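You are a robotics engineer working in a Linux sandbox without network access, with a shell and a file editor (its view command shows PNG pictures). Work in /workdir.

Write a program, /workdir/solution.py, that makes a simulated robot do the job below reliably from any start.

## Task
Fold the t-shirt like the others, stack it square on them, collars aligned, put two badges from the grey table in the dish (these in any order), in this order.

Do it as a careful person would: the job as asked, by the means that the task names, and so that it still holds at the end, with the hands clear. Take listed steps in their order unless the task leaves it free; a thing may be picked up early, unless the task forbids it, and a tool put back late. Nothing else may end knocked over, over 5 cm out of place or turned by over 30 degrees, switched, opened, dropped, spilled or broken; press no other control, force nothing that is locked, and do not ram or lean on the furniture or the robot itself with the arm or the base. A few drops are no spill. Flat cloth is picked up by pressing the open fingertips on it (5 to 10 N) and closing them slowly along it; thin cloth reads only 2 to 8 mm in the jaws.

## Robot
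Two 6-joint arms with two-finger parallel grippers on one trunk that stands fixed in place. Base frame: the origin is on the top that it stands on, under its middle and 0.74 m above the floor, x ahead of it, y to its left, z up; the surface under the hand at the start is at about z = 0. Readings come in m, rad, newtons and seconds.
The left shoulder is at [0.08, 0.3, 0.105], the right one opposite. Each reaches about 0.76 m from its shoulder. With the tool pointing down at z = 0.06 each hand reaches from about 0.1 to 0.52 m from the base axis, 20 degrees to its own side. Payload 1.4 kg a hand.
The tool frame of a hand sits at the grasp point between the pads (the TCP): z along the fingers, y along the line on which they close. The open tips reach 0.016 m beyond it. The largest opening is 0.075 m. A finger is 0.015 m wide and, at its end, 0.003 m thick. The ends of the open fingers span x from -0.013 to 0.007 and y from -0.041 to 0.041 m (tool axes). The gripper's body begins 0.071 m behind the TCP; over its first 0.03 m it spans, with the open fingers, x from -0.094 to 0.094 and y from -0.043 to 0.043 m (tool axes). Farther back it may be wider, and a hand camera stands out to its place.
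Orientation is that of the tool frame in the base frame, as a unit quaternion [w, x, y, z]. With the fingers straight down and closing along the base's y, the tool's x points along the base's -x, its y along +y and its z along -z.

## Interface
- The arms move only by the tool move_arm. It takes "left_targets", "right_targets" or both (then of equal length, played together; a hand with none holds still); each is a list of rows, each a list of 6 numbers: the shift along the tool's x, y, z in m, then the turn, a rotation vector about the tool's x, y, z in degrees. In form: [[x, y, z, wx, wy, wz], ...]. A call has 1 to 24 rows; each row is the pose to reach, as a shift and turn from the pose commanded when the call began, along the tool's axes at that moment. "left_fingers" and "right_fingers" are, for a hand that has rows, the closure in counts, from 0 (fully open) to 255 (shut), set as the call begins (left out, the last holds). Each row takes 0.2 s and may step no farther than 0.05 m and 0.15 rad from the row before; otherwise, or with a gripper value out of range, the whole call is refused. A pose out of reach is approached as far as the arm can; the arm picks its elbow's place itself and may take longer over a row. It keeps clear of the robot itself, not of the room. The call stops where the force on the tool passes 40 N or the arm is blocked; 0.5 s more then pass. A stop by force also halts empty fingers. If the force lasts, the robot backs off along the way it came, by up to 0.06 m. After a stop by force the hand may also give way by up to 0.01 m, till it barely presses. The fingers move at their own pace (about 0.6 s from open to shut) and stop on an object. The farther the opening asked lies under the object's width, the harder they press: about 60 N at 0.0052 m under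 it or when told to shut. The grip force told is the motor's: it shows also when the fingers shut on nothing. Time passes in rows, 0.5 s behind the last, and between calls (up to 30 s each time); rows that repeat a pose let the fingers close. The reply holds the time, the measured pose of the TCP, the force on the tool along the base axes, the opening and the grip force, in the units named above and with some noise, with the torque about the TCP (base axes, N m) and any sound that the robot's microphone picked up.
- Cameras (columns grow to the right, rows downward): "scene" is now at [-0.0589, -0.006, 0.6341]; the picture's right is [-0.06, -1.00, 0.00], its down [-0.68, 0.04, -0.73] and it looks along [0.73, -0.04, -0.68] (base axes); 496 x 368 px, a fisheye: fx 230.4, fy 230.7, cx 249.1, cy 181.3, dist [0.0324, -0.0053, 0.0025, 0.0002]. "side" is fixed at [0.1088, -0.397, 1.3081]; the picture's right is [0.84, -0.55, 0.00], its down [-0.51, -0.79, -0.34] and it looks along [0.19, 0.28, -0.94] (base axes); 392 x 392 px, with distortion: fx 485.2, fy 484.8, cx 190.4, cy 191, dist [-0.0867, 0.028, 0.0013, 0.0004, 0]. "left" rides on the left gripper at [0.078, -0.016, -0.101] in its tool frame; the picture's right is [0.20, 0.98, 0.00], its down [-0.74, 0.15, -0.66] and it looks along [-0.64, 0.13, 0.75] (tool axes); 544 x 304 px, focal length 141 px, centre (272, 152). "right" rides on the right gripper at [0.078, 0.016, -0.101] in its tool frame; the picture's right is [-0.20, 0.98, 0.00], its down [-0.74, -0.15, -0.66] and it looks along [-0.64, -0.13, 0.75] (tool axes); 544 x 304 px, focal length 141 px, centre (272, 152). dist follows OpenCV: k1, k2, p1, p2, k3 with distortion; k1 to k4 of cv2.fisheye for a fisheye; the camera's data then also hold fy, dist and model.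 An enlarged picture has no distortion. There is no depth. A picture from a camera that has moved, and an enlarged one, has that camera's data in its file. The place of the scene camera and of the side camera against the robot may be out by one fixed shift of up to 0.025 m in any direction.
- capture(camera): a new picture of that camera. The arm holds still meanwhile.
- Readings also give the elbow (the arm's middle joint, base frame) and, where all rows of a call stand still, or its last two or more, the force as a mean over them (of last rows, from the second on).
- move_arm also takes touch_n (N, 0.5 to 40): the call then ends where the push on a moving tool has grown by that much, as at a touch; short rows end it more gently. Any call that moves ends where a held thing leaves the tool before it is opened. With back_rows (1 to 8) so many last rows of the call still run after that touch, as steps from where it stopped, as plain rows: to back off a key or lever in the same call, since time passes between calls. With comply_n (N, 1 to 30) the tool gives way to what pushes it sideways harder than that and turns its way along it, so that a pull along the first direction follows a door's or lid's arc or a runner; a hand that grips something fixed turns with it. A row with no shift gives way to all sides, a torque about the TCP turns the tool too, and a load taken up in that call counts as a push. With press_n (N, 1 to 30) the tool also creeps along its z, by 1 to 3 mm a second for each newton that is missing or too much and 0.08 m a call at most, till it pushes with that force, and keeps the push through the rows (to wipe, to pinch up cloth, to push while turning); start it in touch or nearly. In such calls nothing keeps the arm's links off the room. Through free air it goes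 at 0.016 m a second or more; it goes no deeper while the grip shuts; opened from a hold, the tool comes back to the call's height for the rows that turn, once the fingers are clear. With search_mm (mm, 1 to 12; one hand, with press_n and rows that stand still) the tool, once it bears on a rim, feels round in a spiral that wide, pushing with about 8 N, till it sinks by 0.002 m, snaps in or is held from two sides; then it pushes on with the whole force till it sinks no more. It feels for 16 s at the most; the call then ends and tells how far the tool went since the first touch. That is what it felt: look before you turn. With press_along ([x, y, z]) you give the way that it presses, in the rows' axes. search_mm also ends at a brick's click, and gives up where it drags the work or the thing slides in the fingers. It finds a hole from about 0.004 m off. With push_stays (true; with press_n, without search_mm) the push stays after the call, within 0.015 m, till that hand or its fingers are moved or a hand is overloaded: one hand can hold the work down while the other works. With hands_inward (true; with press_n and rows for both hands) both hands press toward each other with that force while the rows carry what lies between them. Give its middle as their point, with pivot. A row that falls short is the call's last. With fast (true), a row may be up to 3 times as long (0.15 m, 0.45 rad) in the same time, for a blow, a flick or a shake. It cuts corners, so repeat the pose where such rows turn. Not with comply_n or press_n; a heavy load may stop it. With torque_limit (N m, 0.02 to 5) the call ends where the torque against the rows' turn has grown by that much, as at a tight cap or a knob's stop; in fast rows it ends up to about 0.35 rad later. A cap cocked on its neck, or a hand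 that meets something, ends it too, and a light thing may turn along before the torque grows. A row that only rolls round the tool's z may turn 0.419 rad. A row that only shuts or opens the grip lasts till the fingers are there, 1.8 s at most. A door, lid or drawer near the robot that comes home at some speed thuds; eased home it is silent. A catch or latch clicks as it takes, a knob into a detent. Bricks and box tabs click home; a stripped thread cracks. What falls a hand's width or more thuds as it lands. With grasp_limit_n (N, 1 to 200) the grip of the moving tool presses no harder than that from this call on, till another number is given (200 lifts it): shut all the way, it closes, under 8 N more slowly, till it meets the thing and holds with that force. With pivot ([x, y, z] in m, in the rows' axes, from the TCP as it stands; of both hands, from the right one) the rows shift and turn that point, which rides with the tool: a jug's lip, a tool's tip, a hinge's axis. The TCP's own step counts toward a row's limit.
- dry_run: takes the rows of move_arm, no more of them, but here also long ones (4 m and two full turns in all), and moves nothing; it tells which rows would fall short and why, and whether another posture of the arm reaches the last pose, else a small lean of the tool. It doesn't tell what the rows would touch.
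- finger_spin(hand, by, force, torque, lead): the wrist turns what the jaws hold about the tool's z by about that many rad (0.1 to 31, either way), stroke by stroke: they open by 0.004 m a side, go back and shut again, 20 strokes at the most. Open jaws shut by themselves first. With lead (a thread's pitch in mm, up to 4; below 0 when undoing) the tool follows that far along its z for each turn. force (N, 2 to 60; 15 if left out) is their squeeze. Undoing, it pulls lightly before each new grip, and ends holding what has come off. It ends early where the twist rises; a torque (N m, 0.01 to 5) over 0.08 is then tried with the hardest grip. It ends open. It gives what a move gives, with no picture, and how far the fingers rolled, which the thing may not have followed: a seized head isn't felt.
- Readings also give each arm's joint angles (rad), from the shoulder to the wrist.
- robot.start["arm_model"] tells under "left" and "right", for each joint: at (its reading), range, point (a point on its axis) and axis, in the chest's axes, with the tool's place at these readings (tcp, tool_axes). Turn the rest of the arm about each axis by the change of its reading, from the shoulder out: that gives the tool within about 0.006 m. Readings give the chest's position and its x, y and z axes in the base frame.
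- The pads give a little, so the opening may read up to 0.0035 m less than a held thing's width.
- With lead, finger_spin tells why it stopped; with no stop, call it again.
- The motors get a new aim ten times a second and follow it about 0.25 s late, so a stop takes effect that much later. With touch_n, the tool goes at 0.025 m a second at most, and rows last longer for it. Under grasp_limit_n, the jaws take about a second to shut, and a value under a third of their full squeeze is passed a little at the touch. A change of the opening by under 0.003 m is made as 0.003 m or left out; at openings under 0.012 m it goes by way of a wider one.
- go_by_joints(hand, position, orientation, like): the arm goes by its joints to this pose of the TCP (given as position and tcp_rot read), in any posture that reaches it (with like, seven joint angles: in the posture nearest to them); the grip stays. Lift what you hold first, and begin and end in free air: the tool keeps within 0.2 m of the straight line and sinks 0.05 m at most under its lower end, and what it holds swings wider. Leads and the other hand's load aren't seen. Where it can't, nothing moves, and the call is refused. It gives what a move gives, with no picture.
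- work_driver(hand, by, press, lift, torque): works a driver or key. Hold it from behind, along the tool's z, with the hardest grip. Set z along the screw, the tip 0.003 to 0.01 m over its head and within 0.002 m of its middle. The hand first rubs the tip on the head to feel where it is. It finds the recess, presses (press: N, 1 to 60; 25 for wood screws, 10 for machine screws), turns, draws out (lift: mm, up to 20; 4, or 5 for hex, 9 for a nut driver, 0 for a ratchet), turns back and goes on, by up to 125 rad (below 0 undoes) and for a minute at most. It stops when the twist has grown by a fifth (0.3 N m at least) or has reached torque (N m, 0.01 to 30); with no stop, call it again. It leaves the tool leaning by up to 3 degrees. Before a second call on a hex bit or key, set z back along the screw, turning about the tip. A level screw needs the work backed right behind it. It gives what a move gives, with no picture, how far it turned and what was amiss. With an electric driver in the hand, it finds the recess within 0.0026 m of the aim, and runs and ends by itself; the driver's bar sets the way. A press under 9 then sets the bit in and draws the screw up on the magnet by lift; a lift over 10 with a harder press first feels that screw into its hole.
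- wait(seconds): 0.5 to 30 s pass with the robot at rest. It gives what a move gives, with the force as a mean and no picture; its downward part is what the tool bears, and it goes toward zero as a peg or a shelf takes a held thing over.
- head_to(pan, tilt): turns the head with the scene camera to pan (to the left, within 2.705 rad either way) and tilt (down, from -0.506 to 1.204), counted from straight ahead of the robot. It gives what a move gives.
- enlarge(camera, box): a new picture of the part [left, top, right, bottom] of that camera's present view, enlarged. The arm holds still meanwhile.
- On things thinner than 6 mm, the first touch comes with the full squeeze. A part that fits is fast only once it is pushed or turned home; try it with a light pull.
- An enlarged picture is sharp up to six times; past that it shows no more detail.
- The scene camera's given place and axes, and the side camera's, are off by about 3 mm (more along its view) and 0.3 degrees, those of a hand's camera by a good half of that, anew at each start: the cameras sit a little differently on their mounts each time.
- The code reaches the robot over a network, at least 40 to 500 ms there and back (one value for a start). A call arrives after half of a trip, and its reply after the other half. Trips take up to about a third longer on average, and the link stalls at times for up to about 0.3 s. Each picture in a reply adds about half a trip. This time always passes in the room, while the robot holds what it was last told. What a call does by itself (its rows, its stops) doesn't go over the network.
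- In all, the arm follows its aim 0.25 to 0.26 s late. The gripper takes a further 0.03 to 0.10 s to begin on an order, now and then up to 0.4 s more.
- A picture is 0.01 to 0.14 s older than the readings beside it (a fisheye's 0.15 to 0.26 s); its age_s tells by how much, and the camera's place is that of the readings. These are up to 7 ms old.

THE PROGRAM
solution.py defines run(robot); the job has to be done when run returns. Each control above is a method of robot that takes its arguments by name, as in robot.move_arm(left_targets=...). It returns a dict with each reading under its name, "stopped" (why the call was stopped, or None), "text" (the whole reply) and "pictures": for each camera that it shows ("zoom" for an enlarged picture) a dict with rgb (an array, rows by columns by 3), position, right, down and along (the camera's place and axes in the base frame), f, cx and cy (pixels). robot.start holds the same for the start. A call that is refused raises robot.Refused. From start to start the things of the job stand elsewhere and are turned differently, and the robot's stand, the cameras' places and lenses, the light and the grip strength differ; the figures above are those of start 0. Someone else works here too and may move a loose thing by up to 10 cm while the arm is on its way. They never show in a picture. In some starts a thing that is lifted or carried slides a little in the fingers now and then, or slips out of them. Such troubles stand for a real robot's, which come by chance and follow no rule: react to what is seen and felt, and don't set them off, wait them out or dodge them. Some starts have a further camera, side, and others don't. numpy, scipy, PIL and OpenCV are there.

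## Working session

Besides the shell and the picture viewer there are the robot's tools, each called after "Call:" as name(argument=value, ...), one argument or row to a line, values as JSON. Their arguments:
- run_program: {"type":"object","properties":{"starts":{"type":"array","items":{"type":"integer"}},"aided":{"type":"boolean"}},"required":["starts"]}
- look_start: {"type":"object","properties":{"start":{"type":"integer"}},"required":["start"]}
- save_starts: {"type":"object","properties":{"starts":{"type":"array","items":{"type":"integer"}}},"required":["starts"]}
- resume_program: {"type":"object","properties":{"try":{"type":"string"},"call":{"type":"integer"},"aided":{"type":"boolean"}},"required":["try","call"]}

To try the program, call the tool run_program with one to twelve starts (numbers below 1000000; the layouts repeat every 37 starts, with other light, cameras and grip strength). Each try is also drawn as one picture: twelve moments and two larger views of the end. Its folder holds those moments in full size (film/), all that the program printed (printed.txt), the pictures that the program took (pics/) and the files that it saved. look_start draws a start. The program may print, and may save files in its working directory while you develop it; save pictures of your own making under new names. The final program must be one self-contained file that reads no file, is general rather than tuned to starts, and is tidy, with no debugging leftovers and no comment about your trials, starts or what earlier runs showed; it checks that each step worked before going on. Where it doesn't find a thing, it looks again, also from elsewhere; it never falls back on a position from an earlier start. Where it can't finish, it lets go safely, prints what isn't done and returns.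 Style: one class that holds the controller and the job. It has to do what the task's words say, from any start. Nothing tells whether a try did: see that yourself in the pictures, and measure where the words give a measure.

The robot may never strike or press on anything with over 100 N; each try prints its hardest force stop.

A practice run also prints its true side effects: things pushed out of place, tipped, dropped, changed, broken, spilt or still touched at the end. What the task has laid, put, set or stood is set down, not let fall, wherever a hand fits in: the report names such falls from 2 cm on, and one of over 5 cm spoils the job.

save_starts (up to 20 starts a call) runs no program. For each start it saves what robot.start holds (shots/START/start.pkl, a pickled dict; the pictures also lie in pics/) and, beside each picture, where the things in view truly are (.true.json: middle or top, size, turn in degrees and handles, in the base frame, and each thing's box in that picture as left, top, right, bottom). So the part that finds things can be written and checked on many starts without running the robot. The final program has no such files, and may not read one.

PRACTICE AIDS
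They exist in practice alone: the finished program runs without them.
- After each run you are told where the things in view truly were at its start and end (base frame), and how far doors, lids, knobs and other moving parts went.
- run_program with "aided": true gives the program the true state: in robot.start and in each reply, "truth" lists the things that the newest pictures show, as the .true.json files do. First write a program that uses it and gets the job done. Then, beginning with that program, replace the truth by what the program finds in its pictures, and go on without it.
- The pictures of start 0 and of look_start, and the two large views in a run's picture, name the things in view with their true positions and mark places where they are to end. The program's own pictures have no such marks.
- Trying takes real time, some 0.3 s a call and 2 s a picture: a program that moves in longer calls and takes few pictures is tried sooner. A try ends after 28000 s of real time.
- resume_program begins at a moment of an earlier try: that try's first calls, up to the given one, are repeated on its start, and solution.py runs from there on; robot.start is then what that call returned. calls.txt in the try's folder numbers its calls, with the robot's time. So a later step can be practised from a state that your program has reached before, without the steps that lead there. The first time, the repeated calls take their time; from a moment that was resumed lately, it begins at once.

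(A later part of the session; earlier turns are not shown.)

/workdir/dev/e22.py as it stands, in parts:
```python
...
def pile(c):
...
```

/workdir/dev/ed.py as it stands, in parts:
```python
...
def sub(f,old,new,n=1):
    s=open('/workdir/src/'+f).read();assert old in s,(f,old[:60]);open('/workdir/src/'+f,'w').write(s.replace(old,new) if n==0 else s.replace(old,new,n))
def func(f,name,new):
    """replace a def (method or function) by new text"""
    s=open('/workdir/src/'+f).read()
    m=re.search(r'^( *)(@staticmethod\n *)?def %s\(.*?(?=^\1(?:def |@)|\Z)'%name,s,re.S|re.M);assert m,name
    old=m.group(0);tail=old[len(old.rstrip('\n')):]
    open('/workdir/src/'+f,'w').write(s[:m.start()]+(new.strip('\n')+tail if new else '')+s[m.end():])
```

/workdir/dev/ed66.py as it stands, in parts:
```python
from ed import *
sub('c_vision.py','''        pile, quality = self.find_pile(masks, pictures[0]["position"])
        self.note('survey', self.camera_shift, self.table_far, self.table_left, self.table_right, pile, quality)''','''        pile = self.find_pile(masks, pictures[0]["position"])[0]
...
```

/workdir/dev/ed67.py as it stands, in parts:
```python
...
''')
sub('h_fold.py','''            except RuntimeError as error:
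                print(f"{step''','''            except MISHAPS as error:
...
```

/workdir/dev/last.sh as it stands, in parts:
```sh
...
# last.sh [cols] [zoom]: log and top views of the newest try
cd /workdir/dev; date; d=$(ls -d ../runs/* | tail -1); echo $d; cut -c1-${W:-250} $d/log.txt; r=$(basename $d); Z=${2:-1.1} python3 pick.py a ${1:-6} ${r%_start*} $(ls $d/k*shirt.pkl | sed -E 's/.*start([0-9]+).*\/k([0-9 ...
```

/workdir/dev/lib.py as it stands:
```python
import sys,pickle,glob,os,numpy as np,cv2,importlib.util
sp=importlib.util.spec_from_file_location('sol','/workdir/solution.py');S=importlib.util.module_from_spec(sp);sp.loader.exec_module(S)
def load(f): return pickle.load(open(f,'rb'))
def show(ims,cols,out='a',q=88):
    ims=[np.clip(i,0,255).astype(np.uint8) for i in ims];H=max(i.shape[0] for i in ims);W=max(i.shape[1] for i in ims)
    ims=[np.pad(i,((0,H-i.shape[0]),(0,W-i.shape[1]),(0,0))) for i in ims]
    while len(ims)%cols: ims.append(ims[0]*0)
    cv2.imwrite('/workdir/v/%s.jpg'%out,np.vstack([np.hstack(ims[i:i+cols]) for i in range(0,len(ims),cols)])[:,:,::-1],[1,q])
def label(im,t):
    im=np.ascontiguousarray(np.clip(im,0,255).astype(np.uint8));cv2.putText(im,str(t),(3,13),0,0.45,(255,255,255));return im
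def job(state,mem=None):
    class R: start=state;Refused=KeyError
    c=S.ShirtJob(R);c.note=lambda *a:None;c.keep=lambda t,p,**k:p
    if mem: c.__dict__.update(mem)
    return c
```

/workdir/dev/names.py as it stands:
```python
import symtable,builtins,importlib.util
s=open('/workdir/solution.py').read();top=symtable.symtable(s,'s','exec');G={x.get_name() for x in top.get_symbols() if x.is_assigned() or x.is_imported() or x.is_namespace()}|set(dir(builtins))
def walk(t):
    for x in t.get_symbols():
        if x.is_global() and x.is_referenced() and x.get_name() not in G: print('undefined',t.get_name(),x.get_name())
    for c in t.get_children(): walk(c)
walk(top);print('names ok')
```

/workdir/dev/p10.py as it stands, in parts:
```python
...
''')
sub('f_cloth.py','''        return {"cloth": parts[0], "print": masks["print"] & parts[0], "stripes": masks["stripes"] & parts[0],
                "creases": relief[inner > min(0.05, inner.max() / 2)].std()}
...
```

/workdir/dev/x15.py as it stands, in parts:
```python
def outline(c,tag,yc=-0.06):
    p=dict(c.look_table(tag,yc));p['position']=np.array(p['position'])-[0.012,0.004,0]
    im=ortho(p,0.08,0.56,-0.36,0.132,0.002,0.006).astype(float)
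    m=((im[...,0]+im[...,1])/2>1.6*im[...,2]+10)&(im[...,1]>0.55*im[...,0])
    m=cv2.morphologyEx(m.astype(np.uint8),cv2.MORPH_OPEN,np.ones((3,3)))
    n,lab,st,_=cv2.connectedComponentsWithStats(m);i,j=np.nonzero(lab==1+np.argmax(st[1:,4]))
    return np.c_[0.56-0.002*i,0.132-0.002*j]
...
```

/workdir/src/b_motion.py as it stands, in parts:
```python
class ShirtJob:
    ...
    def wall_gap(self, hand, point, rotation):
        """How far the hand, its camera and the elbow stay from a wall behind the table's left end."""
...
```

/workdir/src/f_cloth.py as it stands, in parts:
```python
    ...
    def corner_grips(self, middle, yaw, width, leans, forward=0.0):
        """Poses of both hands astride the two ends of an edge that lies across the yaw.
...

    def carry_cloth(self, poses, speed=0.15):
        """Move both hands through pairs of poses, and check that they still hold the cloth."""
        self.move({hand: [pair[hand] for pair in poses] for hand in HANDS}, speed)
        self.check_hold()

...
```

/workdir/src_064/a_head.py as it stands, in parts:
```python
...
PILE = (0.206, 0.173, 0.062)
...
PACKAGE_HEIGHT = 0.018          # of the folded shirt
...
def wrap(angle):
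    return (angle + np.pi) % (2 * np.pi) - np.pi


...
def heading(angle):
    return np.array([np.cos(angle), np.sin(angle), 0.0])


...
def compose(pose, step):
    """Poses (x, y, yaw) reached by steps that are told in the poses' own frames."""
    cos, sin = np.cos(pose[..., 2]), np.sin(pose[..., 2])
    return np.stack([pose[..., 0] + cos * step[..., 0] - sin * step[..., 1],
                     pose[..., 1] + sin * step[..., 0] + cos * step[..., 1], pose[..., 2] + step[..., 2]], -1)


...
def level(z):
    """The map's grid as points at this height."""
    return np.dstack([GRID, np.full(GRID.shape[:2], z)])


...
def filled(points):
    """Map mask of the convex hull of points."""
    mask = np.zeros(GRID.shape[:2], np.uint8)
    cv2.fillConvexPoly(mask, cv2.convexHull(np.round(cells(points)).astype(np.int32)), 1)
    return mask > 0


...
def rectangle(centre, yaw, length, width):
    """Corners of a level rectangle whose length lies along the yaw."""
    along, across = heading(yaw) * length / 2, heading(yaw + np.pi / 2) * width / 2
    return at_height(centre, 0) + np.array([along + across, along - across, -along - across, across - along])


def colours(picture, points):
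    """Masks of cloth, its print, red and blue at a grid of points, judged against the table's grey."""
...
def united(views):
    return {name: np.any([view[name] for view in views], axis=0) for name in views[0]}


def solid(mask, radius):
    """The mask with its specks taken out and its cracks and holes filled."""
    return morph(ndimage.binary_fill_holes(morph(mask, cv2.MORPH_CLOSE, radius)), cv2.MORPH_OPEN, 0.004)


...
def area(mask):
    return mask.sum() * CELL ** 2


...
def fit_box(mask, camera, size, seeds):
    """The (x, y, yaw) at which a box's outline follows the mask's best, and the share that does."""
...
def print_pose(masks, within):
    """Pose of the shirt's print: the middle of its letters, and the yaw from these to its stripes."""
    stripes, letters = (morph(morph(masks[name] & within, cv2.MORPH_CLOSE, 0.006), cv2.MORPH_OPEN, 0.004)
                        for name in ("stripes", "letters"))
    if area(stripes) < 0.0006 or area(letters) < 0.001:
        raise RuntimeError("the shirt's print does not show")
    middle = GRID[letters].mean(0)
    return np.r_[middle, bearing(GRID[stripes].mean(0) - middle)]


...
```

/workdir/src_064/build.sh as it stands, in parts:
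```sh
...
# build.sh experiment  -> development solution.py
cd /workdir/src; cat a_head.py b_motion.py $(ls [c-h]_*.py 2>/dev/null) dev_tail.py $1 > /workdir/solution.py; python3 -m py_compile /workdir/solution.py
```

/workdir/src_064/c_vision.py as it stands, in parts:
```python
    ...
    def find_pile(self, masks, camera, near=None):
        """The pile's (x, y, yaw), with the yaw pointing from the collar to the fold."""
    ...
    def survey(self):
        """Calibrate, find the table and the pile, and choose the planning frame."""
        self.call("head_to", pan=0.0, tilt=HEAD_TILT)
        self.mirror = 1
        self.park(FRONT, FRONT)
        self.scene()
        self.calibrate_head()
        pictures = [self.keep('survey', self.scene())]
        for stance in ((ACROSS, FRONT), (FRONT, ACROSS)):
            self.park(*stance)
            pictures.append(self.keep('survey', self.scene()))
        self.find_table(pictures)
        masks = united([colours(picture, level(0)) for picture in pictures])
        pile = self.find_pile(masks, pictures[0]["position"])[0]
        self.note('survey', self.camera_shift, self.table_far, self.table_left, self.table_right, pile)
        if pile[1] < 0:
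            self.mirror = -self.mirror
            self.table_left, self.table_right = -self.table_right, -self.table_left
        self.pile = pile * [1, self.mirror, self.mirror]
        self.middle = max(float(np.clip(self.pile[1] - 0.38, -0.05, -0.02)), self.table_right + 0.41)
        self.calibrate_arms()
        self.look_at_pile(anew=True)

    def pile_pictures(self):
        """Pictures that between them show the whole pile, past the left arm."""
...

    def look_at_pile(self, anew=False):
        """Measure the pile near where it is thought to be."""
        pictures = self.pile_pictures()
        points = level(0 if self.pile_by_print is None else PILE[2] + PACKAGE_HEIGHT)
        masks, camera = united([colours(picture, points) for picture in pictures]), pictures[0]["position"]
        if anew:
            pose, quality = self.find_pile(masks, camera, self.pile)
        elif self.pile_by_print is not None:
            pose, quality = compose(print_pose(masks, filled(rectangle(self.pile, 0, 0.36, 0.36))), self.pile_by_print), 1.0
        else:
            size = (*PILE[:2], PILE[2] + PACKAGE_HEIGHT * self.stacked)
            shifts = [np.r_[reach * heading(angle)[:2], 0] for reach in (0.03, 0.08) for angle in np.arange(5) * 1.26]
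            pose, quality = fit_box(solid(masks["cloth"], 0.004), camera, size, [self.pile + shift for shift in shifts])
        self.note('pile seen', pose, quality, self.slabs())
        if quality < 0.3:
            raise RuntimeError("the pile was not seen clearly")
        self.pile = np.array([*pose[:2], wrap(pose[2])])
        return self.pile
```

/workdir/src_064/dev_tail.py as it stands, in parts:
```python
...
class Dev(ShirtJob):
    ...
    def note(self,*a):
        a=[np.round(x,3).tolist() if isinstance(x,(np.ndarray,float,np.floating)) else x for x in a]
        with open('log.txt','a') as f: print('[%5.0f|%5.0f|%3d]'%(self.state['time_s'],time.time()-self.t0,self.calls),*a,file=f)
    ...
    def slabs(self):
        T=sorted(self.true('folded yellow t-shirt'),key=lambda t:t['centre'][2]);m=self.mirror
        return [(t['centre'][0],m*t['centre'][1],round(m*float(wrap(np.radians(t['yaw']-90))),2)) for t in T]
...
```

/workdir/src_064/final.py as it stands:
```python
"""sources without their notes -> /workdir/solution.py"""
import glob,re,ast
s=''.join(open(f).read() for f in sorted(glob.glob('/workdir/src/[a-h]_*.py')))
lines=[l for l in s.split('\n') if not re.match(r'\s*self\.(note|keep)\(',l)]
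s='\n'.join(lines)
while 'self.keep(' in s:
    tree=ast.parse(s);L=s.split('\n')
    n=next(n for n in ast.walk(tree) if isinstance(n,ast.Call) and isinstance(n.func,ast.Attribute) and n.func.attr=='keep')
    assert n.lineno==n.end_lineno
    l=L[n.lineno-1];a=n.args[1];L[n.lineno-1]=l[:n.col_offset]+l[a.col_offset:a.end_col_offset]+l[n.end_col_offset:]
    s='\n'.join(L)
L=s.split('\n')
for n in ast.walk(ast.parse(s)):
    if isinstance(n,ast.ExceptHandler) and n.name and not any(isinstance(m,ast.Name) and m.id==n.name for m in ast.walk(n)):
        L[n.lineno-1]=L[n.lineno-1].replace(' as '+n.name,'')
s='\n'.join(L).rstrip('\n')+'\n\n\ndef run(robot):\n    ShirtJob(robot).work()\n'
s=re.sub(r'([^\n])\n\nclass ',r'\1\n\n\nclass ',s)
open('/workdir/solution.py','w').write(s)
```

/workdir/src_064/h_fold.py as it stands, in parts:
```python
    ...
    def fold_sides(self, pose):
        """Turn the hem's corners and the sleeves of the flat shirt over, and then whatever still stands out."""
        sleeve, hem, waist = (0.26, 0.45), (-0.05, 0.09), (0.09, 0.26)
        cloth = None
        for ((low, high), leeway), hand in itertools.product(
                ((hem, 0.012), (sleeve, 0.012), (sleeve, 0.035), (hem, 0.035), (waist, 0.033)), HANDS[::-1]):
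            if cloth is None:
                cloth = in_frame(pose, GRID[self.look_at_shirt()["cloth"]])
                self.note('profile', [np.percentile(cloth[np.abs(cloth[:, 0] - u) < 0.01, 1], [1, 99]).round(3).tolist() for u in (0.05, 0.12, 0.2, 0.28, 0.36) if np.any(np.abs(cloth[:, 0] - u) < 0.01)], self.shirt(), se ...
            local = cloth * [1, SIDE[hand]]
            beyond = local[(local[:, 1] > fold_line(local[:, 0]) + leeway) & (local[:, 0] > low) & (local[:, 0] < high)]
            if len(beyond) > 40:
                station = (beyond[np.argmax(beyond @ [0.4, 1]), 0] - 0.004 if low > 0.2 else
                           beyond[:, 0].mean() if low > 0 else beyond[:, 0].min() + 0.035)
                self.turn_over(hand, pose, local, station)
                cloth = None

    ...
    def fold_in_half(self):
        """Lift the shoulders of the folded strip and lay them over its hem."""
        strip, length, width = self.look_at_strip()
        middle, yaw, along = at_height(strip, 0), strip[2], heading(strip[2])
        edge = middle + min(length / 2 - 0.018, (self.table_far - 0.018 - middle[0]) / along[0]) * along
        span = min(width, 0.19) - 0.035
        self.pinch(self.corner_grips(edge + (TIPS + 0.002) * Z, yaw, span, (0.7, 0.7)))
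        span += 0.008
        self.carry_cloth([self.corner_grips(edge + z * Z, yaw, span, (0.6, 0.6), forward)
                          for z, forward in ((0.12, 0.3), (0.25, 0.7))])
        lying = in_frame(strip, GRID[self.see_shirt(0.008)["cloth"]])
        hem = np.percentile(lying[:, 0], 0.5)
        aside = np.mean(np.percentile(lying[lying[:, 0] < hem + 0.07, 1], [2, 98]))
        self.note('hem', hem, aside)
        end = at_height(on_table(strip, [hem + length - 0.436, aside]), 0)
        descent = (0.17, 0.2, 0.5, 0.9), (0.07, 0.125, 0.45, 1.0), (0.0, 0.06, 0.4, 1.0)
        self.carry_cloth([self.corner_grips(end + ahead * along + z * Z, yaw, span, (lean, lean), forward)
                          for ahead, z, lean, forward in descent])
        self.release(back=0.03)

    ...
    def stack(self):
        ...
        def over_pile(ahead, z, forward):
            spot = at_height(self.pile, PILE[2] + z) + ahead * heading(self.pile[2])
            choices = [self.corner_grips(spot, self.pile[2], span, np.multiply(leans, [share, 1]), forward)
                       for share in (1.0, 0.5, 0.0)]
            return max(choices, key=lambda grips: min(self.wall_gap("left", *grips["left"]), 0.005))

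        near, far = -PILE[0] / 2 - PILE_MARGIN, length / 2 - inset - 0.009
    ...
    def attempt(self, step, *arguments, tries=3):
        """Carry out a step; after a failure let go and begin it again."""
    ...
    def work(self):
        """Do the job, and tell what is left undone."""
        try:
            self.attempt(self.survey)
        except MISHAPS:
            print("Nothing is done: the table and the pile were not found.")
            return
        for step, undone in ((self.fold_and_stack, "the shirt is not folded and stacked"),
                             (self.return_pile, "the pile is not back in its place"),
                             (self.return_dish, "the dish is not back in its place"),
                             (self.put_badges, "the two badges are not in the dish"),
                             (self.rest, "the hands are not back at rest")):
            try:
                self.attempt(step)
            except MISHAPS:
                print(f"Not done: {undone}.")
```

```bash
cd /workdir && cat > /tmp/e3.py <<'EOF'
import sys; sys.path.insert(0,'/workdir/dev')
from ed import *
sub('f_cloth.py','''    def carry_cloth(self''','''    def clearest(self, choices):
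        """The first of these pairs of poses that keeps off the wall, or else the one that comes least near it."""
        return max(choices, key=lambda grips: min(self.wall_gap("left", *grips["left"]), 0.008))

    def carry_cloth(self''')
sub('h_fold.py','''        self.carry_cloth([self.corner_grips(end + ahead * along + z * Z, yaw, span, (lean, lean), forward)
                          for ahead, z, lean, forward in descent])
''','''        self.carry_cloth([self.clearest(self.corner_grips(end + ahead * along + z * Z, yaw, span, (lean - skew, lean + skew), tip)
                                        for skew in (0.0, 0.12, 0.24)) for ahead, z, lean, tip in descent])
''')
sub('h_fold.py','''            choices = [self.corner_grips(spot, self.pile[2], span, np.multiply(leans, [share, 1]), forward)
                       for share in (1.0, 0.5, 0.0)]
            return max(choices, key=lambda grips: min(self.wall_gap("left", *grips["left"]), 0.005))
''','''            return self.clearest(self.corner_grips(spot, self.pile[2], span, np.multiply(leans, [share, 1]), forward)
                                 for share in (1.0, 0.5, 0.0))
''')
sub('a_head.py','area(letters) < 0.001:','area(letters) < 0.0005:')
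func('c_vision.py','look_at_pile','''
    def look_at_pile(self, anew=False):
        """Measure the pile near where it is thought to be: by the stacked shirt's print if that shows, else by its outline."""
        pictures = self.pile_pictures()
        size, camera = (*PILE[:2], PILE[2] + PACKAGE_HEIGHT * self.stacked), pictures[0]["position"]
        pose, quality = None, 1.0
        if self.pile_by_print is not None:
            above = united([colours(picture, level(size[2])) for picture in pictures])
            with contextlib.suppress(RuntimeError):
                pose = compose(print_pose(above, filled(rectangle(self.pile, 0, 0.36, 0.36))), self.pile_by_print)
        if pose is None:
            masks = united([colours(picture, level(0)) for picture in pictures])
            shifts = [np.r_[reach * heading(angle)[:2], 0] for reach in (0.03, 0.08) for angle in np.arange(5) * 1.26]
            pose, quality = (self.find_pile(masks, camera, self.pile) if anew else
                             fit_box(solid(masks["cloth"], 0.004), camera, size, [self.pile + shift for shift in shifts]))
        self.note('pile seen', pose, quality, self.slabs())
        if quality < 0.3:
            raise RuntimeError("the pile was not seen clearly")
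        self.pile = np.array([*pose[:2], wrap(pose[2])])
        return self.pile
''')
EOF
python3 /tmp/e3.py && python3 src/final.py && cd dev && python3 w6.py | grep -c STUCK; python3 w6.py | head -9; grep -n "def colours" -A32 ../src/a_head.py; cat uv.py | head -40; cat sk.py
```

```text
0
half 0.500 0.095 -0.09 0.020 0.180 0.143 0.047 0.142 0.020
half 0.500 0.095 -0.05 0.020 0.160 0.122 0.008 0.118 0.020
half 0.500 0.095 -0.01 0.020 0.142 0.105 0.003 0.099 0.020
half 0.500 0.125 -0.09 0.020 0.180 0.143 0.051 0.124 0.020
half 0.500 0.125 -0.05 0.020 0.160 0.122 0.011 0.098 0.020
half 0.500 0.125 -0.01 0.020 0.142 0.105 0.013 0.077 0.020
half 0.500 0.150 -0.09 0.020 0.180 0.143 0.055 0.107 0.020
half 0.500 0.150 -0.05 0.020 0.160 0.122 0.016 0.078 0.020
half 0.500 0.150 -0.01 0.020 0.142 0.105 -0.001 0.053 0.020
238:def colours(picture, points):
239-    """Masks of cloth, its print, red and blue at a grid of points, judged against the table's grey."""
240-    rgb = sample(picture, points)
241-    plain = (rgb.min(-1) > 0.7 * rgb.max(-1)) & (rgb.min(-1) > 45)
242-    grey = np.median(rgb[plain], axis=0) if plain.sum() > 100 else np.full(3, 120.0)
243-    red, green, blue = np.moveaxis((rgb + 4) / (grey + 4), -1, 0)
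244-    cloth = (blue < 0.6 * green) & (green > 0.2)
245-    hue = green / red / (np.median((green / red)[cloth]) if cloth.any() else 1)
246-    inner = morph(morph(cloth, cv2.MORPH_CLOSE, 0.006), cv2.MORPH_ERODE, 0.006)
247-    lit = red > 0.6 * (np.median(red[cloth]) if cloth.any() else 1)
248-    stripes, letters = inner & lit & (hue < 0.89), inner & (hue > 1.1) & (blue < 0.85 * green)
249-    reddish = (red > 1.22 * green) & (red > 1.22 * blue) & (blue > 0.75 * green) & (red > 0.5)
250-    return {"cloth": cloth, "stripes": stripes, "letters": letters, "print": stripes | letters,
251-            "red": reddish & morph(reddish & (red * blue > 1.42 * green ** 2), cv2.MORPH_DILATE, 0.035),
252-            "blue": (blue > 1.4 * red) & (blue > 1.15 * green) & (blue > 0.2)}
253-
254-
255-def united(views):
256-    return {name: np.any([view[name] for view in views], axis=0) for name in views[0]}
257-
258-
259-def solid(mask, radius):
260-    """The mask with its specks taken out and its cracks and holes filled."""
261-    return morph(ndimage.binary_fill_holes(morph(mask, cv2.MORPH_CLOSE, radius)), cv2.MORPH_OPEN, 0.004)
262-
263-
264-def signed_depth(mask):
265-    """How far each cell lies inside the mask; negative outside it."""
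266-    inside = mask.astype(np.uint8)
267-    return CELL * (cv2.distanceTransform(inside, cv2.DIST_L2, 5) - cv2.distanceTransform(1 - inside, cv2.DIST_L2, 5))
268-
269-
270-def area(mask):
# uv.py out run start : pictures of an unaided run
from lib import *
import json,collections
def pics(run,s):
    out=[]
    for f in sorted(glob.glob('/workdir/runs/%s_start%s/pics/*_zoom.json'%(run,s)),key=lambda f:int(os.path.basename(f).split('_')[0])):
        j=json.load(open(f))
        if j['position'][2]>0.55 and abs(j['position'][1])<0.05: out.append((int(os.path.basename(f).split('_')[0]),f[:-4]+'png',j))
    return out
def read(p): return {**{k:np.array(v) if isinstance(v,list) else v for k,v in p[2].items()},'rgb':cv2.imread(p[1])[:,:,::-1].copy()}
def shift(P):
    c=job({});it=iter(P[:2]);c.close_up=lambda pts:read(next(it));c.calibrate_head();return c.camera_shift
def shirts(P):
    key=lambda p:(p[2]['f'],p[2]['cx'],p[2]['cy']);n=collections.Counter(map(key,P)).most_common(3)
    def cen(k): return abs(k[1])
    k=min([k for k,c in n if c>=0.5*n[0][1]],key=lambda k:k[0]) if 0 else n[0][0]
    return [p for p in P if key(p)==k]
def top(pic,mid=0,Z=1.0,z=0.004):
    g=np.stack(np.meshgrid(np.arange(0.62,0.08,-0.002/Z),np.arange(mid+0.28,mid-0.28,-0.002/Z),indexing='ij'),-1)
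    im=S.sample(pic,np.dstack([g,np.full(g.shape[:2],z)]));return np.clip(im*(150/max(np.median(im),40)),0,255)
if __name__=='__main__':
    out,run=sys.argv[1:3];ims=[]
    for s in sys.argv[3:]:
        P=pics(run,s);sh=shift(P)
        for p in shirts(P):
            pic=read(p);pic['position']=pic['position']+sh
            ims.append(label(cv2.resize(top(pic),(140,135),interpolation=cv2.INTER_AREA),'%s:%d'%(s,p[0])))
        while len(ims)%13: ims.append(ims[0]*0)
    show(ims,13,out)
# sk.py run starts: the pile as seen right after stacking and at the last look
from uv import *
run=sys.argv[1];ims=[]
for s in sys.argv[2:]:
    P=pics(run,s);last=shirts(P)[-1][0];A=[p for p in P if p[0]>last]
    sh=shift(P);Y=[]
    for p in A:
        pic=read(p);r,g,b=np.moveaxis(pic['rgb'].astype(float),-1,0);h,w=r.shape
        y=(b<0.55*g)&(g>50)
        if y[h//3:-h//3,w//3:-w//3].mean()>0.25: Y.append((p,pic,y))
    for p,pic,y in (Y[0],Y[-1]) if len(Y)<2 or Y[-2][2].sum()<Y[-1][2].sum() else (Y[0],Y[-2]):
        y=S.blobs(S.morph(y,cv2.MORPH_CLOSE,0.02))[0];ys,xs=np.nonzero(y);c=(xs.min()+xs.max())//2,(ys.min()+ys.max())//2;R=int(max(np.ptp(xs),np.ptp(ys))*0.56)
        im=cv2.getRectSubPix(pic['rgb'],(2*R,2*R),(float(c[0]),float(c[1])))
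        ims.append(label(cv2.resize(im*(150/max(np.median(im),40)),(300,300),interpolation=cv2.INTER_AREA),'%s:%d'%(s,p[0])))
show(ims,6,'a')
```

```bash
cd /workdir && grep -h -E " (package|profile|turn|strip|FAIL) " runs/06[23]_*/log.txt | grep -E "package|FAIL" | cut -c1-150 | head -70
```

```text
[  405| 3140|260] package [0.37, -0.0, -0.03] 0.23 0.182 fill 0.959 bulge 0.008 letters 0.12 -0.003 0.011 0.003 0.003 [[0.38, 0.01, 0.01], [0.38, 0.04
[  445| 3221|275] package [0.37, -0.0, -0.03] 0.231 0.182 fill 0.96 bulge 0.008 letters 0.12 -0.003 -0.007 0.003 0.003 [[0.38, 0.01, 0.01], [0.38, 0.0
[  536| 3822|305] package [0.355, 0.027, -0.08] 0.23 0.188 fill 0.973 bulge 0.004 letters 0.125 -0.015 0.024 0.003 0.003 [[0.38, 0.02, 0.01], [0.38, 0
[  584| 3895|327] package [0.355, 0.027, -0.08] 0.229 0.188 fill 0.972 bulge 0.004 letters 0.125 -0.015 0.027 0.003 0.003 [[0.38, 0.02, 0.01], [0.38, 
[  344| 2774|238] package [0.31, -0.035, 0.03] 0.212 0.18 fill 0.968 bulge 0.01 letters 0.12 -0.001 -0.065 0.002 0.003 [[0.26, -0.07, 0.02], [0.29, -0
[  415| 2920|270] package [0.31, -0.035, 0.03] 0.212 0.179 fill 0.969 bulge 0.01 letters 0.12 -0.001 -0.061 0.003 0.003 [[0.26, -0.07, 0.02], [0.29, -
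[  447| 3333|287] FAIL stack the shirt does not lie square on the pile
[  454| 3344|294] FAIL stack the shirt was not found
[  459| 3351|299] FAIL fold_and_stack the shirt was not found
[  371| 2769|231] package [0.383, -0.045, 0.06] 0.228 0.182 fill 0.988 bulge 0.006 letters 0.123 -0.019 0.057 0.004 0.003 [[0.37, -0.03, 0.0], [0.37, 
[  440| 2907|266] package [0.382, -0.045, 0.06] 0.228 0.182 fill 0.988 bulge 0.008 letters 0.123 -0.019 0.06 0.004 0.003 [[0.37, -0.03, 0.0], [0.37, -
[  318| 2321|205] package [0.309, -0.044, 0.09] 0.225 0.169 fill 0.957 bulge 0.007 letters 0.12 0.004 -0.085 0.003 0.003 [[0.3, -0.07, 0.01], [0.29, -
[  390| 2439|241] package [0.309, -0.044, 0.1] 0.225 0.17 fill 0.958 bulge 0.008 letters 0.12 0.003 -0.086 0.003 0.003 [[0.3, -0.07, 0.01], [0.29, -0.
[  582| 4086|360] package [0.403, 0.047, -0.1] 0.236 0.193 fill 0.946 bulge 0.011 letters 0.121 -0.006 0.026 0.003 0.003 [[0.4, 0.05, 0.0], [0.44, 0.0
[  680| 4220|402] package [0.403, 0.048, -0.1] 0.236 0.193 fill 0.946 bulge 0.011 letters 0.121 -0.006 0.033 0.002 0.003 [[0.4, 0.05, 0.0], [0.44, 0.0
[  716| 4386|420] FAIL stack the shirt does not lie square on the pile
[  724| 4393|427] FAIL stack the shirt was not found
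[  729| 4397|432] FAIL fold_and_stack the shirt was not found
[  296| 2267|222] package [0.381, 0.014, 0.0] 0.231 0.184 fill 0.948 bulge 0.014 letters 0.118 -0.005 0.002 0.003 0.003 [[0.38, 0.01, 0.01], [0.37, 0.
[  369| 2379|257] package [0.381, 0.014, 0.0] 0.231 0.184 fill 0.95 bulge 0.015 letters 0.119 -0.005 -0.001 0.003 0.003 [[0.38, 0.01, 0.01], [0.37, 0.
[  397| 2644|275] FAIL stack the shirt does not lie square on the pile
[  403| 2653|282] FAIL stack the shirt was not found
[  407| 2658|287] FAIL fold_and_stack the shirt was not found
[  471| 3675|294] package [0.331, 0.004, 0.05] 0.233 0.22 fill 0.884 bulge 0.035 letters 0.104 -0.03 0.191 0.003 0.003 [[0.32, -0.07, 0.01], [0.36, 0.
[  471| 3675|294] FAIL fold_and_stack the shirt is not folded neatly
[  477| 3179|345] package [0.369, -0.014, -0.02] 0.222 0.189 fill 0.968 bulge 0.002 letters 0.128 -0.015 0.122 0.003 0.003 [[0.36, -0.02, 0.01], [0.35
[  527| 3266|369] package [0.369, -0.014, -0.02] 0.222 0.189 fill 0.969 bulge 0.002 letters 0.128 -0.014 0.1 0.003 0.003 [[0.36, -0.02, 0.01], [0.35, 
[  691| 4727|459] package [0.348, 0.094, -0.02] 0.23 0.184 fill 0.972 bulge 0.007 letters 0.122 0.004 0.085 0.003 0.003 [[0.37, 0.08, 0.01], [0.33, 0.
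[  737| 4785|477] package [0.347, 0.094, -0.01] 0.231 0.184 fill 0.971 bulge 0.007 letters 0.122 0.004 0.072 0.003 0.003 [[0.37, 0.08, 0.01], [0.33, 0
[  765| 4905|495] FAIL stack the shirt does not lie square on the pile
[  772| 4911|502] FAIL stack the shirt was not found
[  777| 4914|507] FAIL fold_and_stack the shirt was not found
[  417| 3174|266] package [0.338, -0.056, 0.0] 0.22 0.196 fill 0.952 bulge 0.006 letters 0.109 -0.002 0.004 0.003 0.003 [[0.29, -0.09, 0.01], [0.33, -
[  471| 3297|294] package [0.338, -0.056, 0.0] 0.22 0.196 fill 0.951 bulge 0.006 letters 0.109 -0.002 0.011 0.003 0.003 [[0.29, -0.09, 0.01], [0.33, -
[  394| 2413|221] package [0.325, 0.047, -0.1] 0.226 0.185 fill 0.978 bulge 0.007 letters 0.121 -0.009 0.102 0.003 0.003 [[0.29, 0.01, 0.01], [0.33, 0
[  433| 2489|235] package [0.325, 0.047, -0.1] 0.226 0.185 fill 0.978 bulge 0.007 letters 0.12 -0.009 0.101 0.003 0.003 [[0.29, 0.01, 0.01], [0.33, 0.
[  411| 1757|249] package [0.321, 0.077, 0.06] 0.214 0.178 fill 0.978 bulge 0.003 letters 0.122 -0.007 0.081 0.003 0.003 [[0.29, 0.06, 0.01], [0.31, 0
[  501| 1903|287] package [0.321, 0.077, 0.06] 0.214 0.178 fill 0.978 bulge 0.003 letters 0.122 -0.006 0.062 0.003 0.003 [[0.29, 0.06, 0.01], [0.31, 0
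[  452| 2582|306] package [0.36, -0.003, 0.03] 0.224 0.184 fill 0.969 bulge 0.007 letters 0.12 -0.002 -0.009 0.003 0.003 [[0.36, -0.0, 0.01], [0.37, -
[  526| 2719|339] package [0.36, -0.003, 0.03] 0.225 0.185 fill 0.968 bulge 0.007 letters 0.12 -0.002 -0.008 0.003 0.003 [[0.36, -0.0, 0.01], [0.37, -
[  324| 1510|210] package [0.4, -0.039, 0.0] 0.224 0.198 fill 0.927 bulge 0.014 letters 0.117 0.018 -0.03 0.002 0.004 [[0.39, -0.02, 0.01], [0.39, 0.0
[  393| 1612|245] package [0.4, -0.039, 0.0] 0.224 0.198 fill 0.927 bulge 0.016 letters 0.117 0.017 -0.019 0.002 0.003 [[0.39, -0.02, 0.01], [0.39, 0.
[  423| 1827|263] FAIL fold_and_stack forced
[  537| 2549|332] FAIL fold_and_stack the shirt could not be laid flat
[  469| 2274|298] package [0.371, 0.005, 0.03] 0.209 0.182 fill 0.934 bulge 0.007 letters 0.114 -0.005 -0.023 0.003 0.002 [[0.34, 0.01, 0.01], [0.36, 
[  532| 2393|323] package [0.371, 0.005, 0.03] 0.209 0.182 fill 0.934 bulge 0.007 letters 0.115 -0.005 -0.028 0.003 0.003 [[0.34, 0.01, 0.01], [0.36, 
[  406| 1792|246] package [0.324, 0.083, 0.05] 0.221 0.189 fill 0.944 bulge 0.016 letters 0.11 -0.002 0.007 0.003 0.003 [[0.3, 0.05, 0.01], [0.32, 0.0
[  493| 1939|283] package [0.324, 0.081, 0.07] 0.222 0.19 fill 0.942 bulge 0.015 letters 0.11 -0.001 -0.01 0.003 0.003 [[0.3, 0.05, 0.01], [0.32, 0.08
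[  543| 2372|296] package [0.363, -0.05, -0.11] 0.225 0.199 fill 0.968 bulge 0.004 letters 0.116 -0.009 0.056 0.003 0.003 [[0.34, -0.02, 0.02], [0.36,
[  666| 2542|346] package [0.363, -0.05, -0.11] 0.225 0.199 fill 0.968 bulge 0.004 letters 0.116 -0.009 0.059 0.003 0.003 [[0.34, -0.02, 0.02], [0.36,
[  584| 2983|405] package [0.399, 0.018, -0.1] 0.221 0.189 fill 0.936 bulge 0.007 letters 0.128 0.004 -0.112 0.002 0.003 [[0.36, 0.07, 0.02], [0.38, 0
[  697| 3124|460] package [0.399, 0.018, -0.1] 0.221 0.189 fill 0.936 bulge 0.007 letters 0.128 0.003 -0.122 0.002 0.003 [[0.36, 0.07, 0.02], [0.38, 0
[  733| 3300|478] FAIL fold_and_stack forced
[  873| 3930|560] FAIL fold_and_stack the shirt could not be laid flat
[  423| 1912|277] package [0.398, -0.083, -0.08] 0.229 0.187 fill 0.961 bulge 0.012 letters 0.121 0.006 0.04 0.003 0.003 [[0.42, -0.07, 0.01], [0.39, 
[  477| 2008|304] package [0.397, -0.083, -0.07] 0.229 0.188 fill 0.961 bulge 0.013 letters 0.121 0.006 0.023 0.003 0.003 [[0.42, -0.07, 0.01], [0.39,
[  507| 2260|322] FAIL fold_and_stack forced
[  642| 2921|399] FAIL fold_and_stack the shirt could not be laid flat
[  327| 1690|244] package [0.373, -0.032, 0.1] 0.228 0.192 fill 0.96 bulge 0.011 letters 0.124 0.009 0.037 0.002 0.003 [[0.34, -0.09, 0.01], [0.38, 0.
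[  384| 1794|275] package [0.373, -0.031, 0.09] 0.228 0.192 fill 0.961 bulge 0.01 letters 0.123 0.009 0.045 0.002 0.003 [[0.34, -0.09, 0.01], [0.38, 0
[  411| 2043|293] FAIL fold_and_stack forced
[  532| 2794|370] FAIL fold_and_stack the shirt could not be laid flat
[  268| 1214|203] package [0.364, -0.046, -0.03] 0.225 0.209 fill 0.929 bulge 0.007 letters 0.121 0.005 0.071 0.003 0.003 [[0.34, -0.05, 0.01], [0.35,
[  268| 1214|203] FAIL fold_and_stack the shirt is not folded neatly
[  440| 2085|323] package [0.381, -0.04, -0.11] 0.235 0.189 fill 0.926 bulge 0.01 letters 0.124 0.013 -0.12 0.003 0.003 [[0.37, -0.04, 0.01], [0.35, -
[  525| 2238|368] package [0.38, -0.04, -0.1] 0.233 0.19 fill 0.926 bulge 0.01 letters 0.123 0.013 -0.123 0.003 0.003 [[0.37, -0.04, 0.01], [0.35, -0.
[  542| 2356|378] FAIL stack the arm would come too near the wall
[  557| 2460|386] package [0.288, -0.052, -0.06] 0.148 0.219 fill 0.839 bulge 0.005 letters 0.05 -0.001 -0.023 0.003 0.001 [[0.31, -0.09, 0.02], [0.31
[  557| 2460|386] FAIL stack the shirt is not folded neatly
[  562| 2465|391] FAIL fold_and_stack the shirt is not folded neatly
```

```bash
cd /workdir && ls runs/064_start386 runs/064_start386/film; ls runs/064_start386/pics | wc -l; cd dev; python3 uv.py a 064 386 152 211 518 502
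```

```text
runs/064_start386:
calls.txt
film
film.png
pics
printed.txt
solution.py

runs/064_start386/film:
00_0s.png
01_11s.png
02_48s.png
03_77s.png
04_104s.png
05_140s.png
06_201s.png
07_254s.png
08_320s.png
09_400s.png
10_554s.png
11_642s.png
208
```

View /workdir/v/a.jpg

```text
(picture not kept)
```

```bash
cd /workdir && grep -n "def fold_line" -A6 src/a_head.py && cat > /tmp/e4.py <<'EOF'
import sys; sys.path.insert(0,'/workdir/dev')
from ed import *
sub('h_fold.py','(waist, 0.033)','(waist, 0.018)')
sub('h_fold.py','''                self.attempt(step)
''','''                self.attempt(step, tries=4)
''')
EOF
python3 /tmp/e4.py && python3 src/final.py && python3 dev/names.py; awk 'length>130' solution.py; diff final_064.py solution.py; grep -h " profile " runs/063_*/log.txt | cut -c18-130 | tail -30
```

```text
373:def fold_line(along):
374-    """How far from the shirt's middle its sides are folded: less toward the hem, which is to lie hidden."""
375-    return np.interp(along, [0.0, 0.22], [0.072, 0.083])
376-
377-
378-def centre_line(mask, far):
379-    """Pose (hem's middle, yaw to the collar) of a shirt whose collar lies far, from its sides and its collar.
names ok
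425c425
<     if area(stripes) < 0.0006 or area(letters) < 0.001:
---
>     if area(stripes) < 0.0006 or area(letters) < 0.0005:
679c679
<         path = [self.reachable(hand, at_height(start[0], ends[0][2]), start[1])]
---
>         path = [self.off_wall(hand, (at_height(start[0], ends[0][2]), start[1]), 0.003)]
701c701,704
<         return self.shifted(hand, min(self.wall_gap(hand, *pose) - gap, 0) * Y, pose)
---
>         """The pose, moved aside till the arm keeps this gap from the wall."""
>         for _ in range(3):
>             pose = self.shifted(hand, min(self.wall_gap(hand, *pose) - gap, 0) * Y, pose)
>         return pose
898c901
<         """Measure the pile near where it is thought to be."""
---
>         """Measure the pile near where it is thought to be: by the stacked shirt's print if that shows, else by its outline."""
900,907c903,910
<         points = level(0 if self.pile_by_print is None else PILE[2] + PACKAGE_HEIGHT)
<         masks, camera = united([colours(picture, points) for picture in pictures]), pictures[0]["position"]
<         if anew:
<             pose, quality = self.find_pile(masks, camera, self.pile)
<         elif self.pile_by_print is not None:
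<             pose, quality = compose(print_pose(masks, filled(rectangle(self.pile, 0, 0.36, 0.36))), self.pile_by_print), 1.0
<         else:
<             size = (*PILE[:2], PILE[2] + PACKAGE_HEIGHT * self.stacked)
---
>         size, camera = (*PILE[:2], PILE[2] + PACKAGE_HEIGHT * self.stacked), pictures[0]["position"]
>         pose, quality = None, 1.0
>         if self.pile_by_print is not None:
>             above = united([colours(picture, level(size[2])) for picture in pictures])
>             with contextlib.suppress(RuntimeError):
>                 pose = compose(print_pose(above, filled(rectangle(self.pile, 0, 0.36, 0.36))), self.pile_by_print)
>         if pose is None:
>             masks = united([colours(picture, level(0)) for picture in pictures])
909c912,913
<             pose, quality = fit_box(solid(masks["cloth"], 0.004), camera, size, [self.pile + shift for shift in shifts])
---
>             pose, quality = (self.find_pile(masks, camera, self.pile) if anew else
>                              fit_box(solid(masks["cloth"], 0.004), camera, size, [self.pile + shift for shift in shifts]))
1305c1309,1310
<             paths = {hand: [pose, self.shifted(hand, 0.07 * Z + SIDE[hand] * aside * Y, pose)] for hand, pose in out.items()}
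---
>             paths = {hand: [self.off_wall(hand, self.shifted(hand, shift, pose), 0.003)
>                             for shift in (0.0, 0.07 * Z + SIDE[hand] * aside * Y)] for hand, pose in out.items()}
1321a1327,1330
>     def clearest(self, choices):
>         """The first of these pairs of poses that keeps off the wall, or else the one that comes least near it."""
>         return max(choices, key=lambda grips: min(self.wall_gap("left", *grips["left"]), 0.008))
> 
1708c1717
<                 ((hem, 0.012), (sleeve, 0.012), (sleeve, 0.035), (hem, 0.035), (waist, 0.033)), HANDS[::-1]):
---
>                 ((hem, 0.012), (sleeve, 0.012), (sleeve, 0.035), (hem, 0.035), (waist, 0.018)), HANDS[::-1]):
1751,1752c1760,1761
<         self.carry_cloth([self.corner_grips(end + ahead * along + z * Z, yaw, span, (lean, lean), forward)
<                           for ahead, z, lean, forward in descent])
---
>         self.carry_cloth([self.clearest(self.corner_grips(end + ahead * along + z * Z, yaw, span, (lean - skew, lean + skew), tip)
>                                         for skew in (0.0, 0.12, 0.24)) for ahead, z, lean, tip in descent])
1781,1783c1790,1791
<             choices = [self.corner_grips(spot, self.pile[2], span, np.multiply(leans, [share, 1]), forward)
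<                        for share in (1.0, 0.5, 0.0)]
<             return max(choices, key=lambda grips: min(self.wall_gap("left", *grips["left"]), 0.005))
---
>             return self.clearest(self.corner_grips(spot, self.pile[2], span, np.multiply(leans, [share, 1]), forward)
>                                  for share in (1.0, 0.5, 0.0))
1881c1889
<                 self.attempt(step)
---
>                 self.attempt(step, tries=4)
 profile [[-0.148, 0.147], [-0.149, 0.148], [-0.148, 0.151], [-0.171, 0.192], [-0.17, 0.195]] [[0.2, 0.19, 0.02],
 profile [[-0.089, 0.14], [-0.117, 0.143], [-0.145, 0.147], [-0.172, 0.195], [-0.17, 0.188]] [[0.19, 0.18, 0.01],
 profile [[-0.082, 0.062], [-0.113, 0.098], [-0.142, 0.131], [-0.172, 0.195], [-0.168, 0.187]] [[0.21, 0.08, 0.03
 profile [[-0.074, 0.062], [-0.081, 0.095], [-0.088, 0.127], [-0.09, 0.195], [-0.082, 0.189]] [[0.22, 0.08, 0.03]
 profile [[-0.073, 0.062], [-0.081, 0.085], [-0.088, 0.087], [-0.09, 0.082], [-0.084, 0.077]] [[0.22, 0.08, 0.02]
 profile [[-0.147, 0.159], [-0.153, 0.156], [-0.161, 0.154], [-0.217, 0.203], [-0.156, 0.203]] [[0.19, -0.22, 0.0
 profile [[-0.063, 0.147], [-0.102, 0.148], [-0.147, 0.148], [-0.217, 0.207], [-0.158, 0.202]] [[0.26, -0.08, 0.0
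 profile [[-0.059, 0.083], [-0.1, 0.113], [-0.145, 0.144], [-0.215, 0.208], [-0.156, 0.2]] [[0.26, -0.06, 0.01], 
 profile [[-0.059, 0.085], [-0.092, 0.113], [-0.092, 0.146], [-0.085, 0.209], [-0.084, 0.206]] [[0.26, -0.06, 0.0
 profile [[-0.055, 0.077], [-0.092, 0.08], [-0.095, 0.079], [-0.087, 0.077], [-0.082, 0.076]] [[0.26, -0.06, 0.01
 profile [[-0.135, 0.142], [-0.144, 0.145], [-0.148, 0.14], [-0.19, 0.193], [-0.139, 0.142]] [[0.19, -0.2, 0.02],
 profile [[-0.09, 0.136], [-0.103, 0.142], [-0.135, 0.14], [-0.19, 0.194], [-0.137, 0.142]] [[0.2, -0.11, 0.03], 
 profile [[-0.086, 0.09], [-0.106, 0.12], [-0.136, 0.142], [-0.19, 0.196], [-0.136, 0.142]] [[0.19, -0.1, 0.03], 
 profile [[-0.086, 0.09], [-0.093, 0.12], [-0.09, 0.143], [-0.084, 0.198], [-0.081, 0.144]] [[0.19, -0.1, 0.03], 
 profile [[-0.088, 0.08], [-0.092, 0.083], [-0.09, 0.09], [-0.082, 0.09], [-0.076, 0.087]] [[0.19, -0.1, 0.03], [
 profile [[-0.154, 0.141], [-0.146, 0.144], [-0.139, 0.149], [-0.146, 0.204], [-0.157, 0.148]] [[0.14, -0.18, 0.0
 profile [[-0.083, 0.14], [-0.102, 0.143], [-0.126, 0.149], [-0.146, 0.204], [-0.157, 0.145]] [[0.19, -0.06, 0.01
 profile [[-0.081, 0.091], [-0.101, 0.117], [-0.125, 0.145], [-0.147, 0.204], [-0.154, 0.145]] [[0.18, -0.05, 0.0
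 profile [[-0.081, 0.091], [-0.103, 0.117], [-0.104, 0.144], [-0.097, 0.204], [-0.084, 0.145]] [[0.19, -0.05, 0.0
 profile [[-0.079, 0.077], [-0.102, 0.082], [-0.108, 0.084], [-0.102, 0.084], [-0.084, 0.09]] [[0.19, -0.05, 0.02
 profile [[-0.15, 0.149], [-0.15, 0.149], [-0.151, 0.15], [-0.163, 0.207], [-0.182, 0.194]] [[0.14, -0.19, 0.02],
 profile [[-0.068, 0.142], [-0.096, 0.143], [-0.127, 0.146], [-0.163, 0.207], [-0.182, 0.185]] [[0.22, -0.04, 0.0
 profile [[-0.069, 0.079], [-0.096, 0.109], [-0.127, 0.14], [-0.163, 0.207], [-0.182, 0.185]] [[0.22, -0.04, 0.01
 profile [[-0.069, 0.077], [-0.094, 0.104], [-0.099, 0.134], [-0.093, 0.203], [-0.09, 0.191]] [[0.22, -0.04, 0.01
 profile [[-0.068, 0.073], [-0.094, 0.089], [-0.099, 0.084], [-0.092, 0.081], [-0.085, 0.082]] [[0.23, -0.04, 0.0
 profile [[-0.152, 0.15], [-0.154, 0.151], [-0.148, 0.152], [-0.186, 0.205], [-0.189, 0.164]] [[0.19, -0.15, 0.02
 profile [[-0.09, 0.144], [-0.117, 0.147], [-0.141, 0.148], [-0.187, 0.205], [-0.191, 0.158]] [[0.24, -0.02, 0.02
 profile [[-0.09, 0.094], [-0.116, 0.121], [-0.139, 0.15], [-0.188, 0.207], [-0.183, 0.16]] [[0.24, -0.02, 0.02],
 profile [[-0.082, 0.094], [-0.086, 0.122], [-0.087, 0.152], [-0.081, 0.209], [-0.082, 0.164]] [[0.24, -0.01, 0.0
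 profile [[-0.08, 0.082], [-0.086, 0.082], [-0.088, 0.085], [-0.083, 0.086], [-0.082, 0.089]] [[0.24, -0.01, 0.02
```

```bash
cd /workdir && cp solution.py final_065.py
```

```text
(no output)
```

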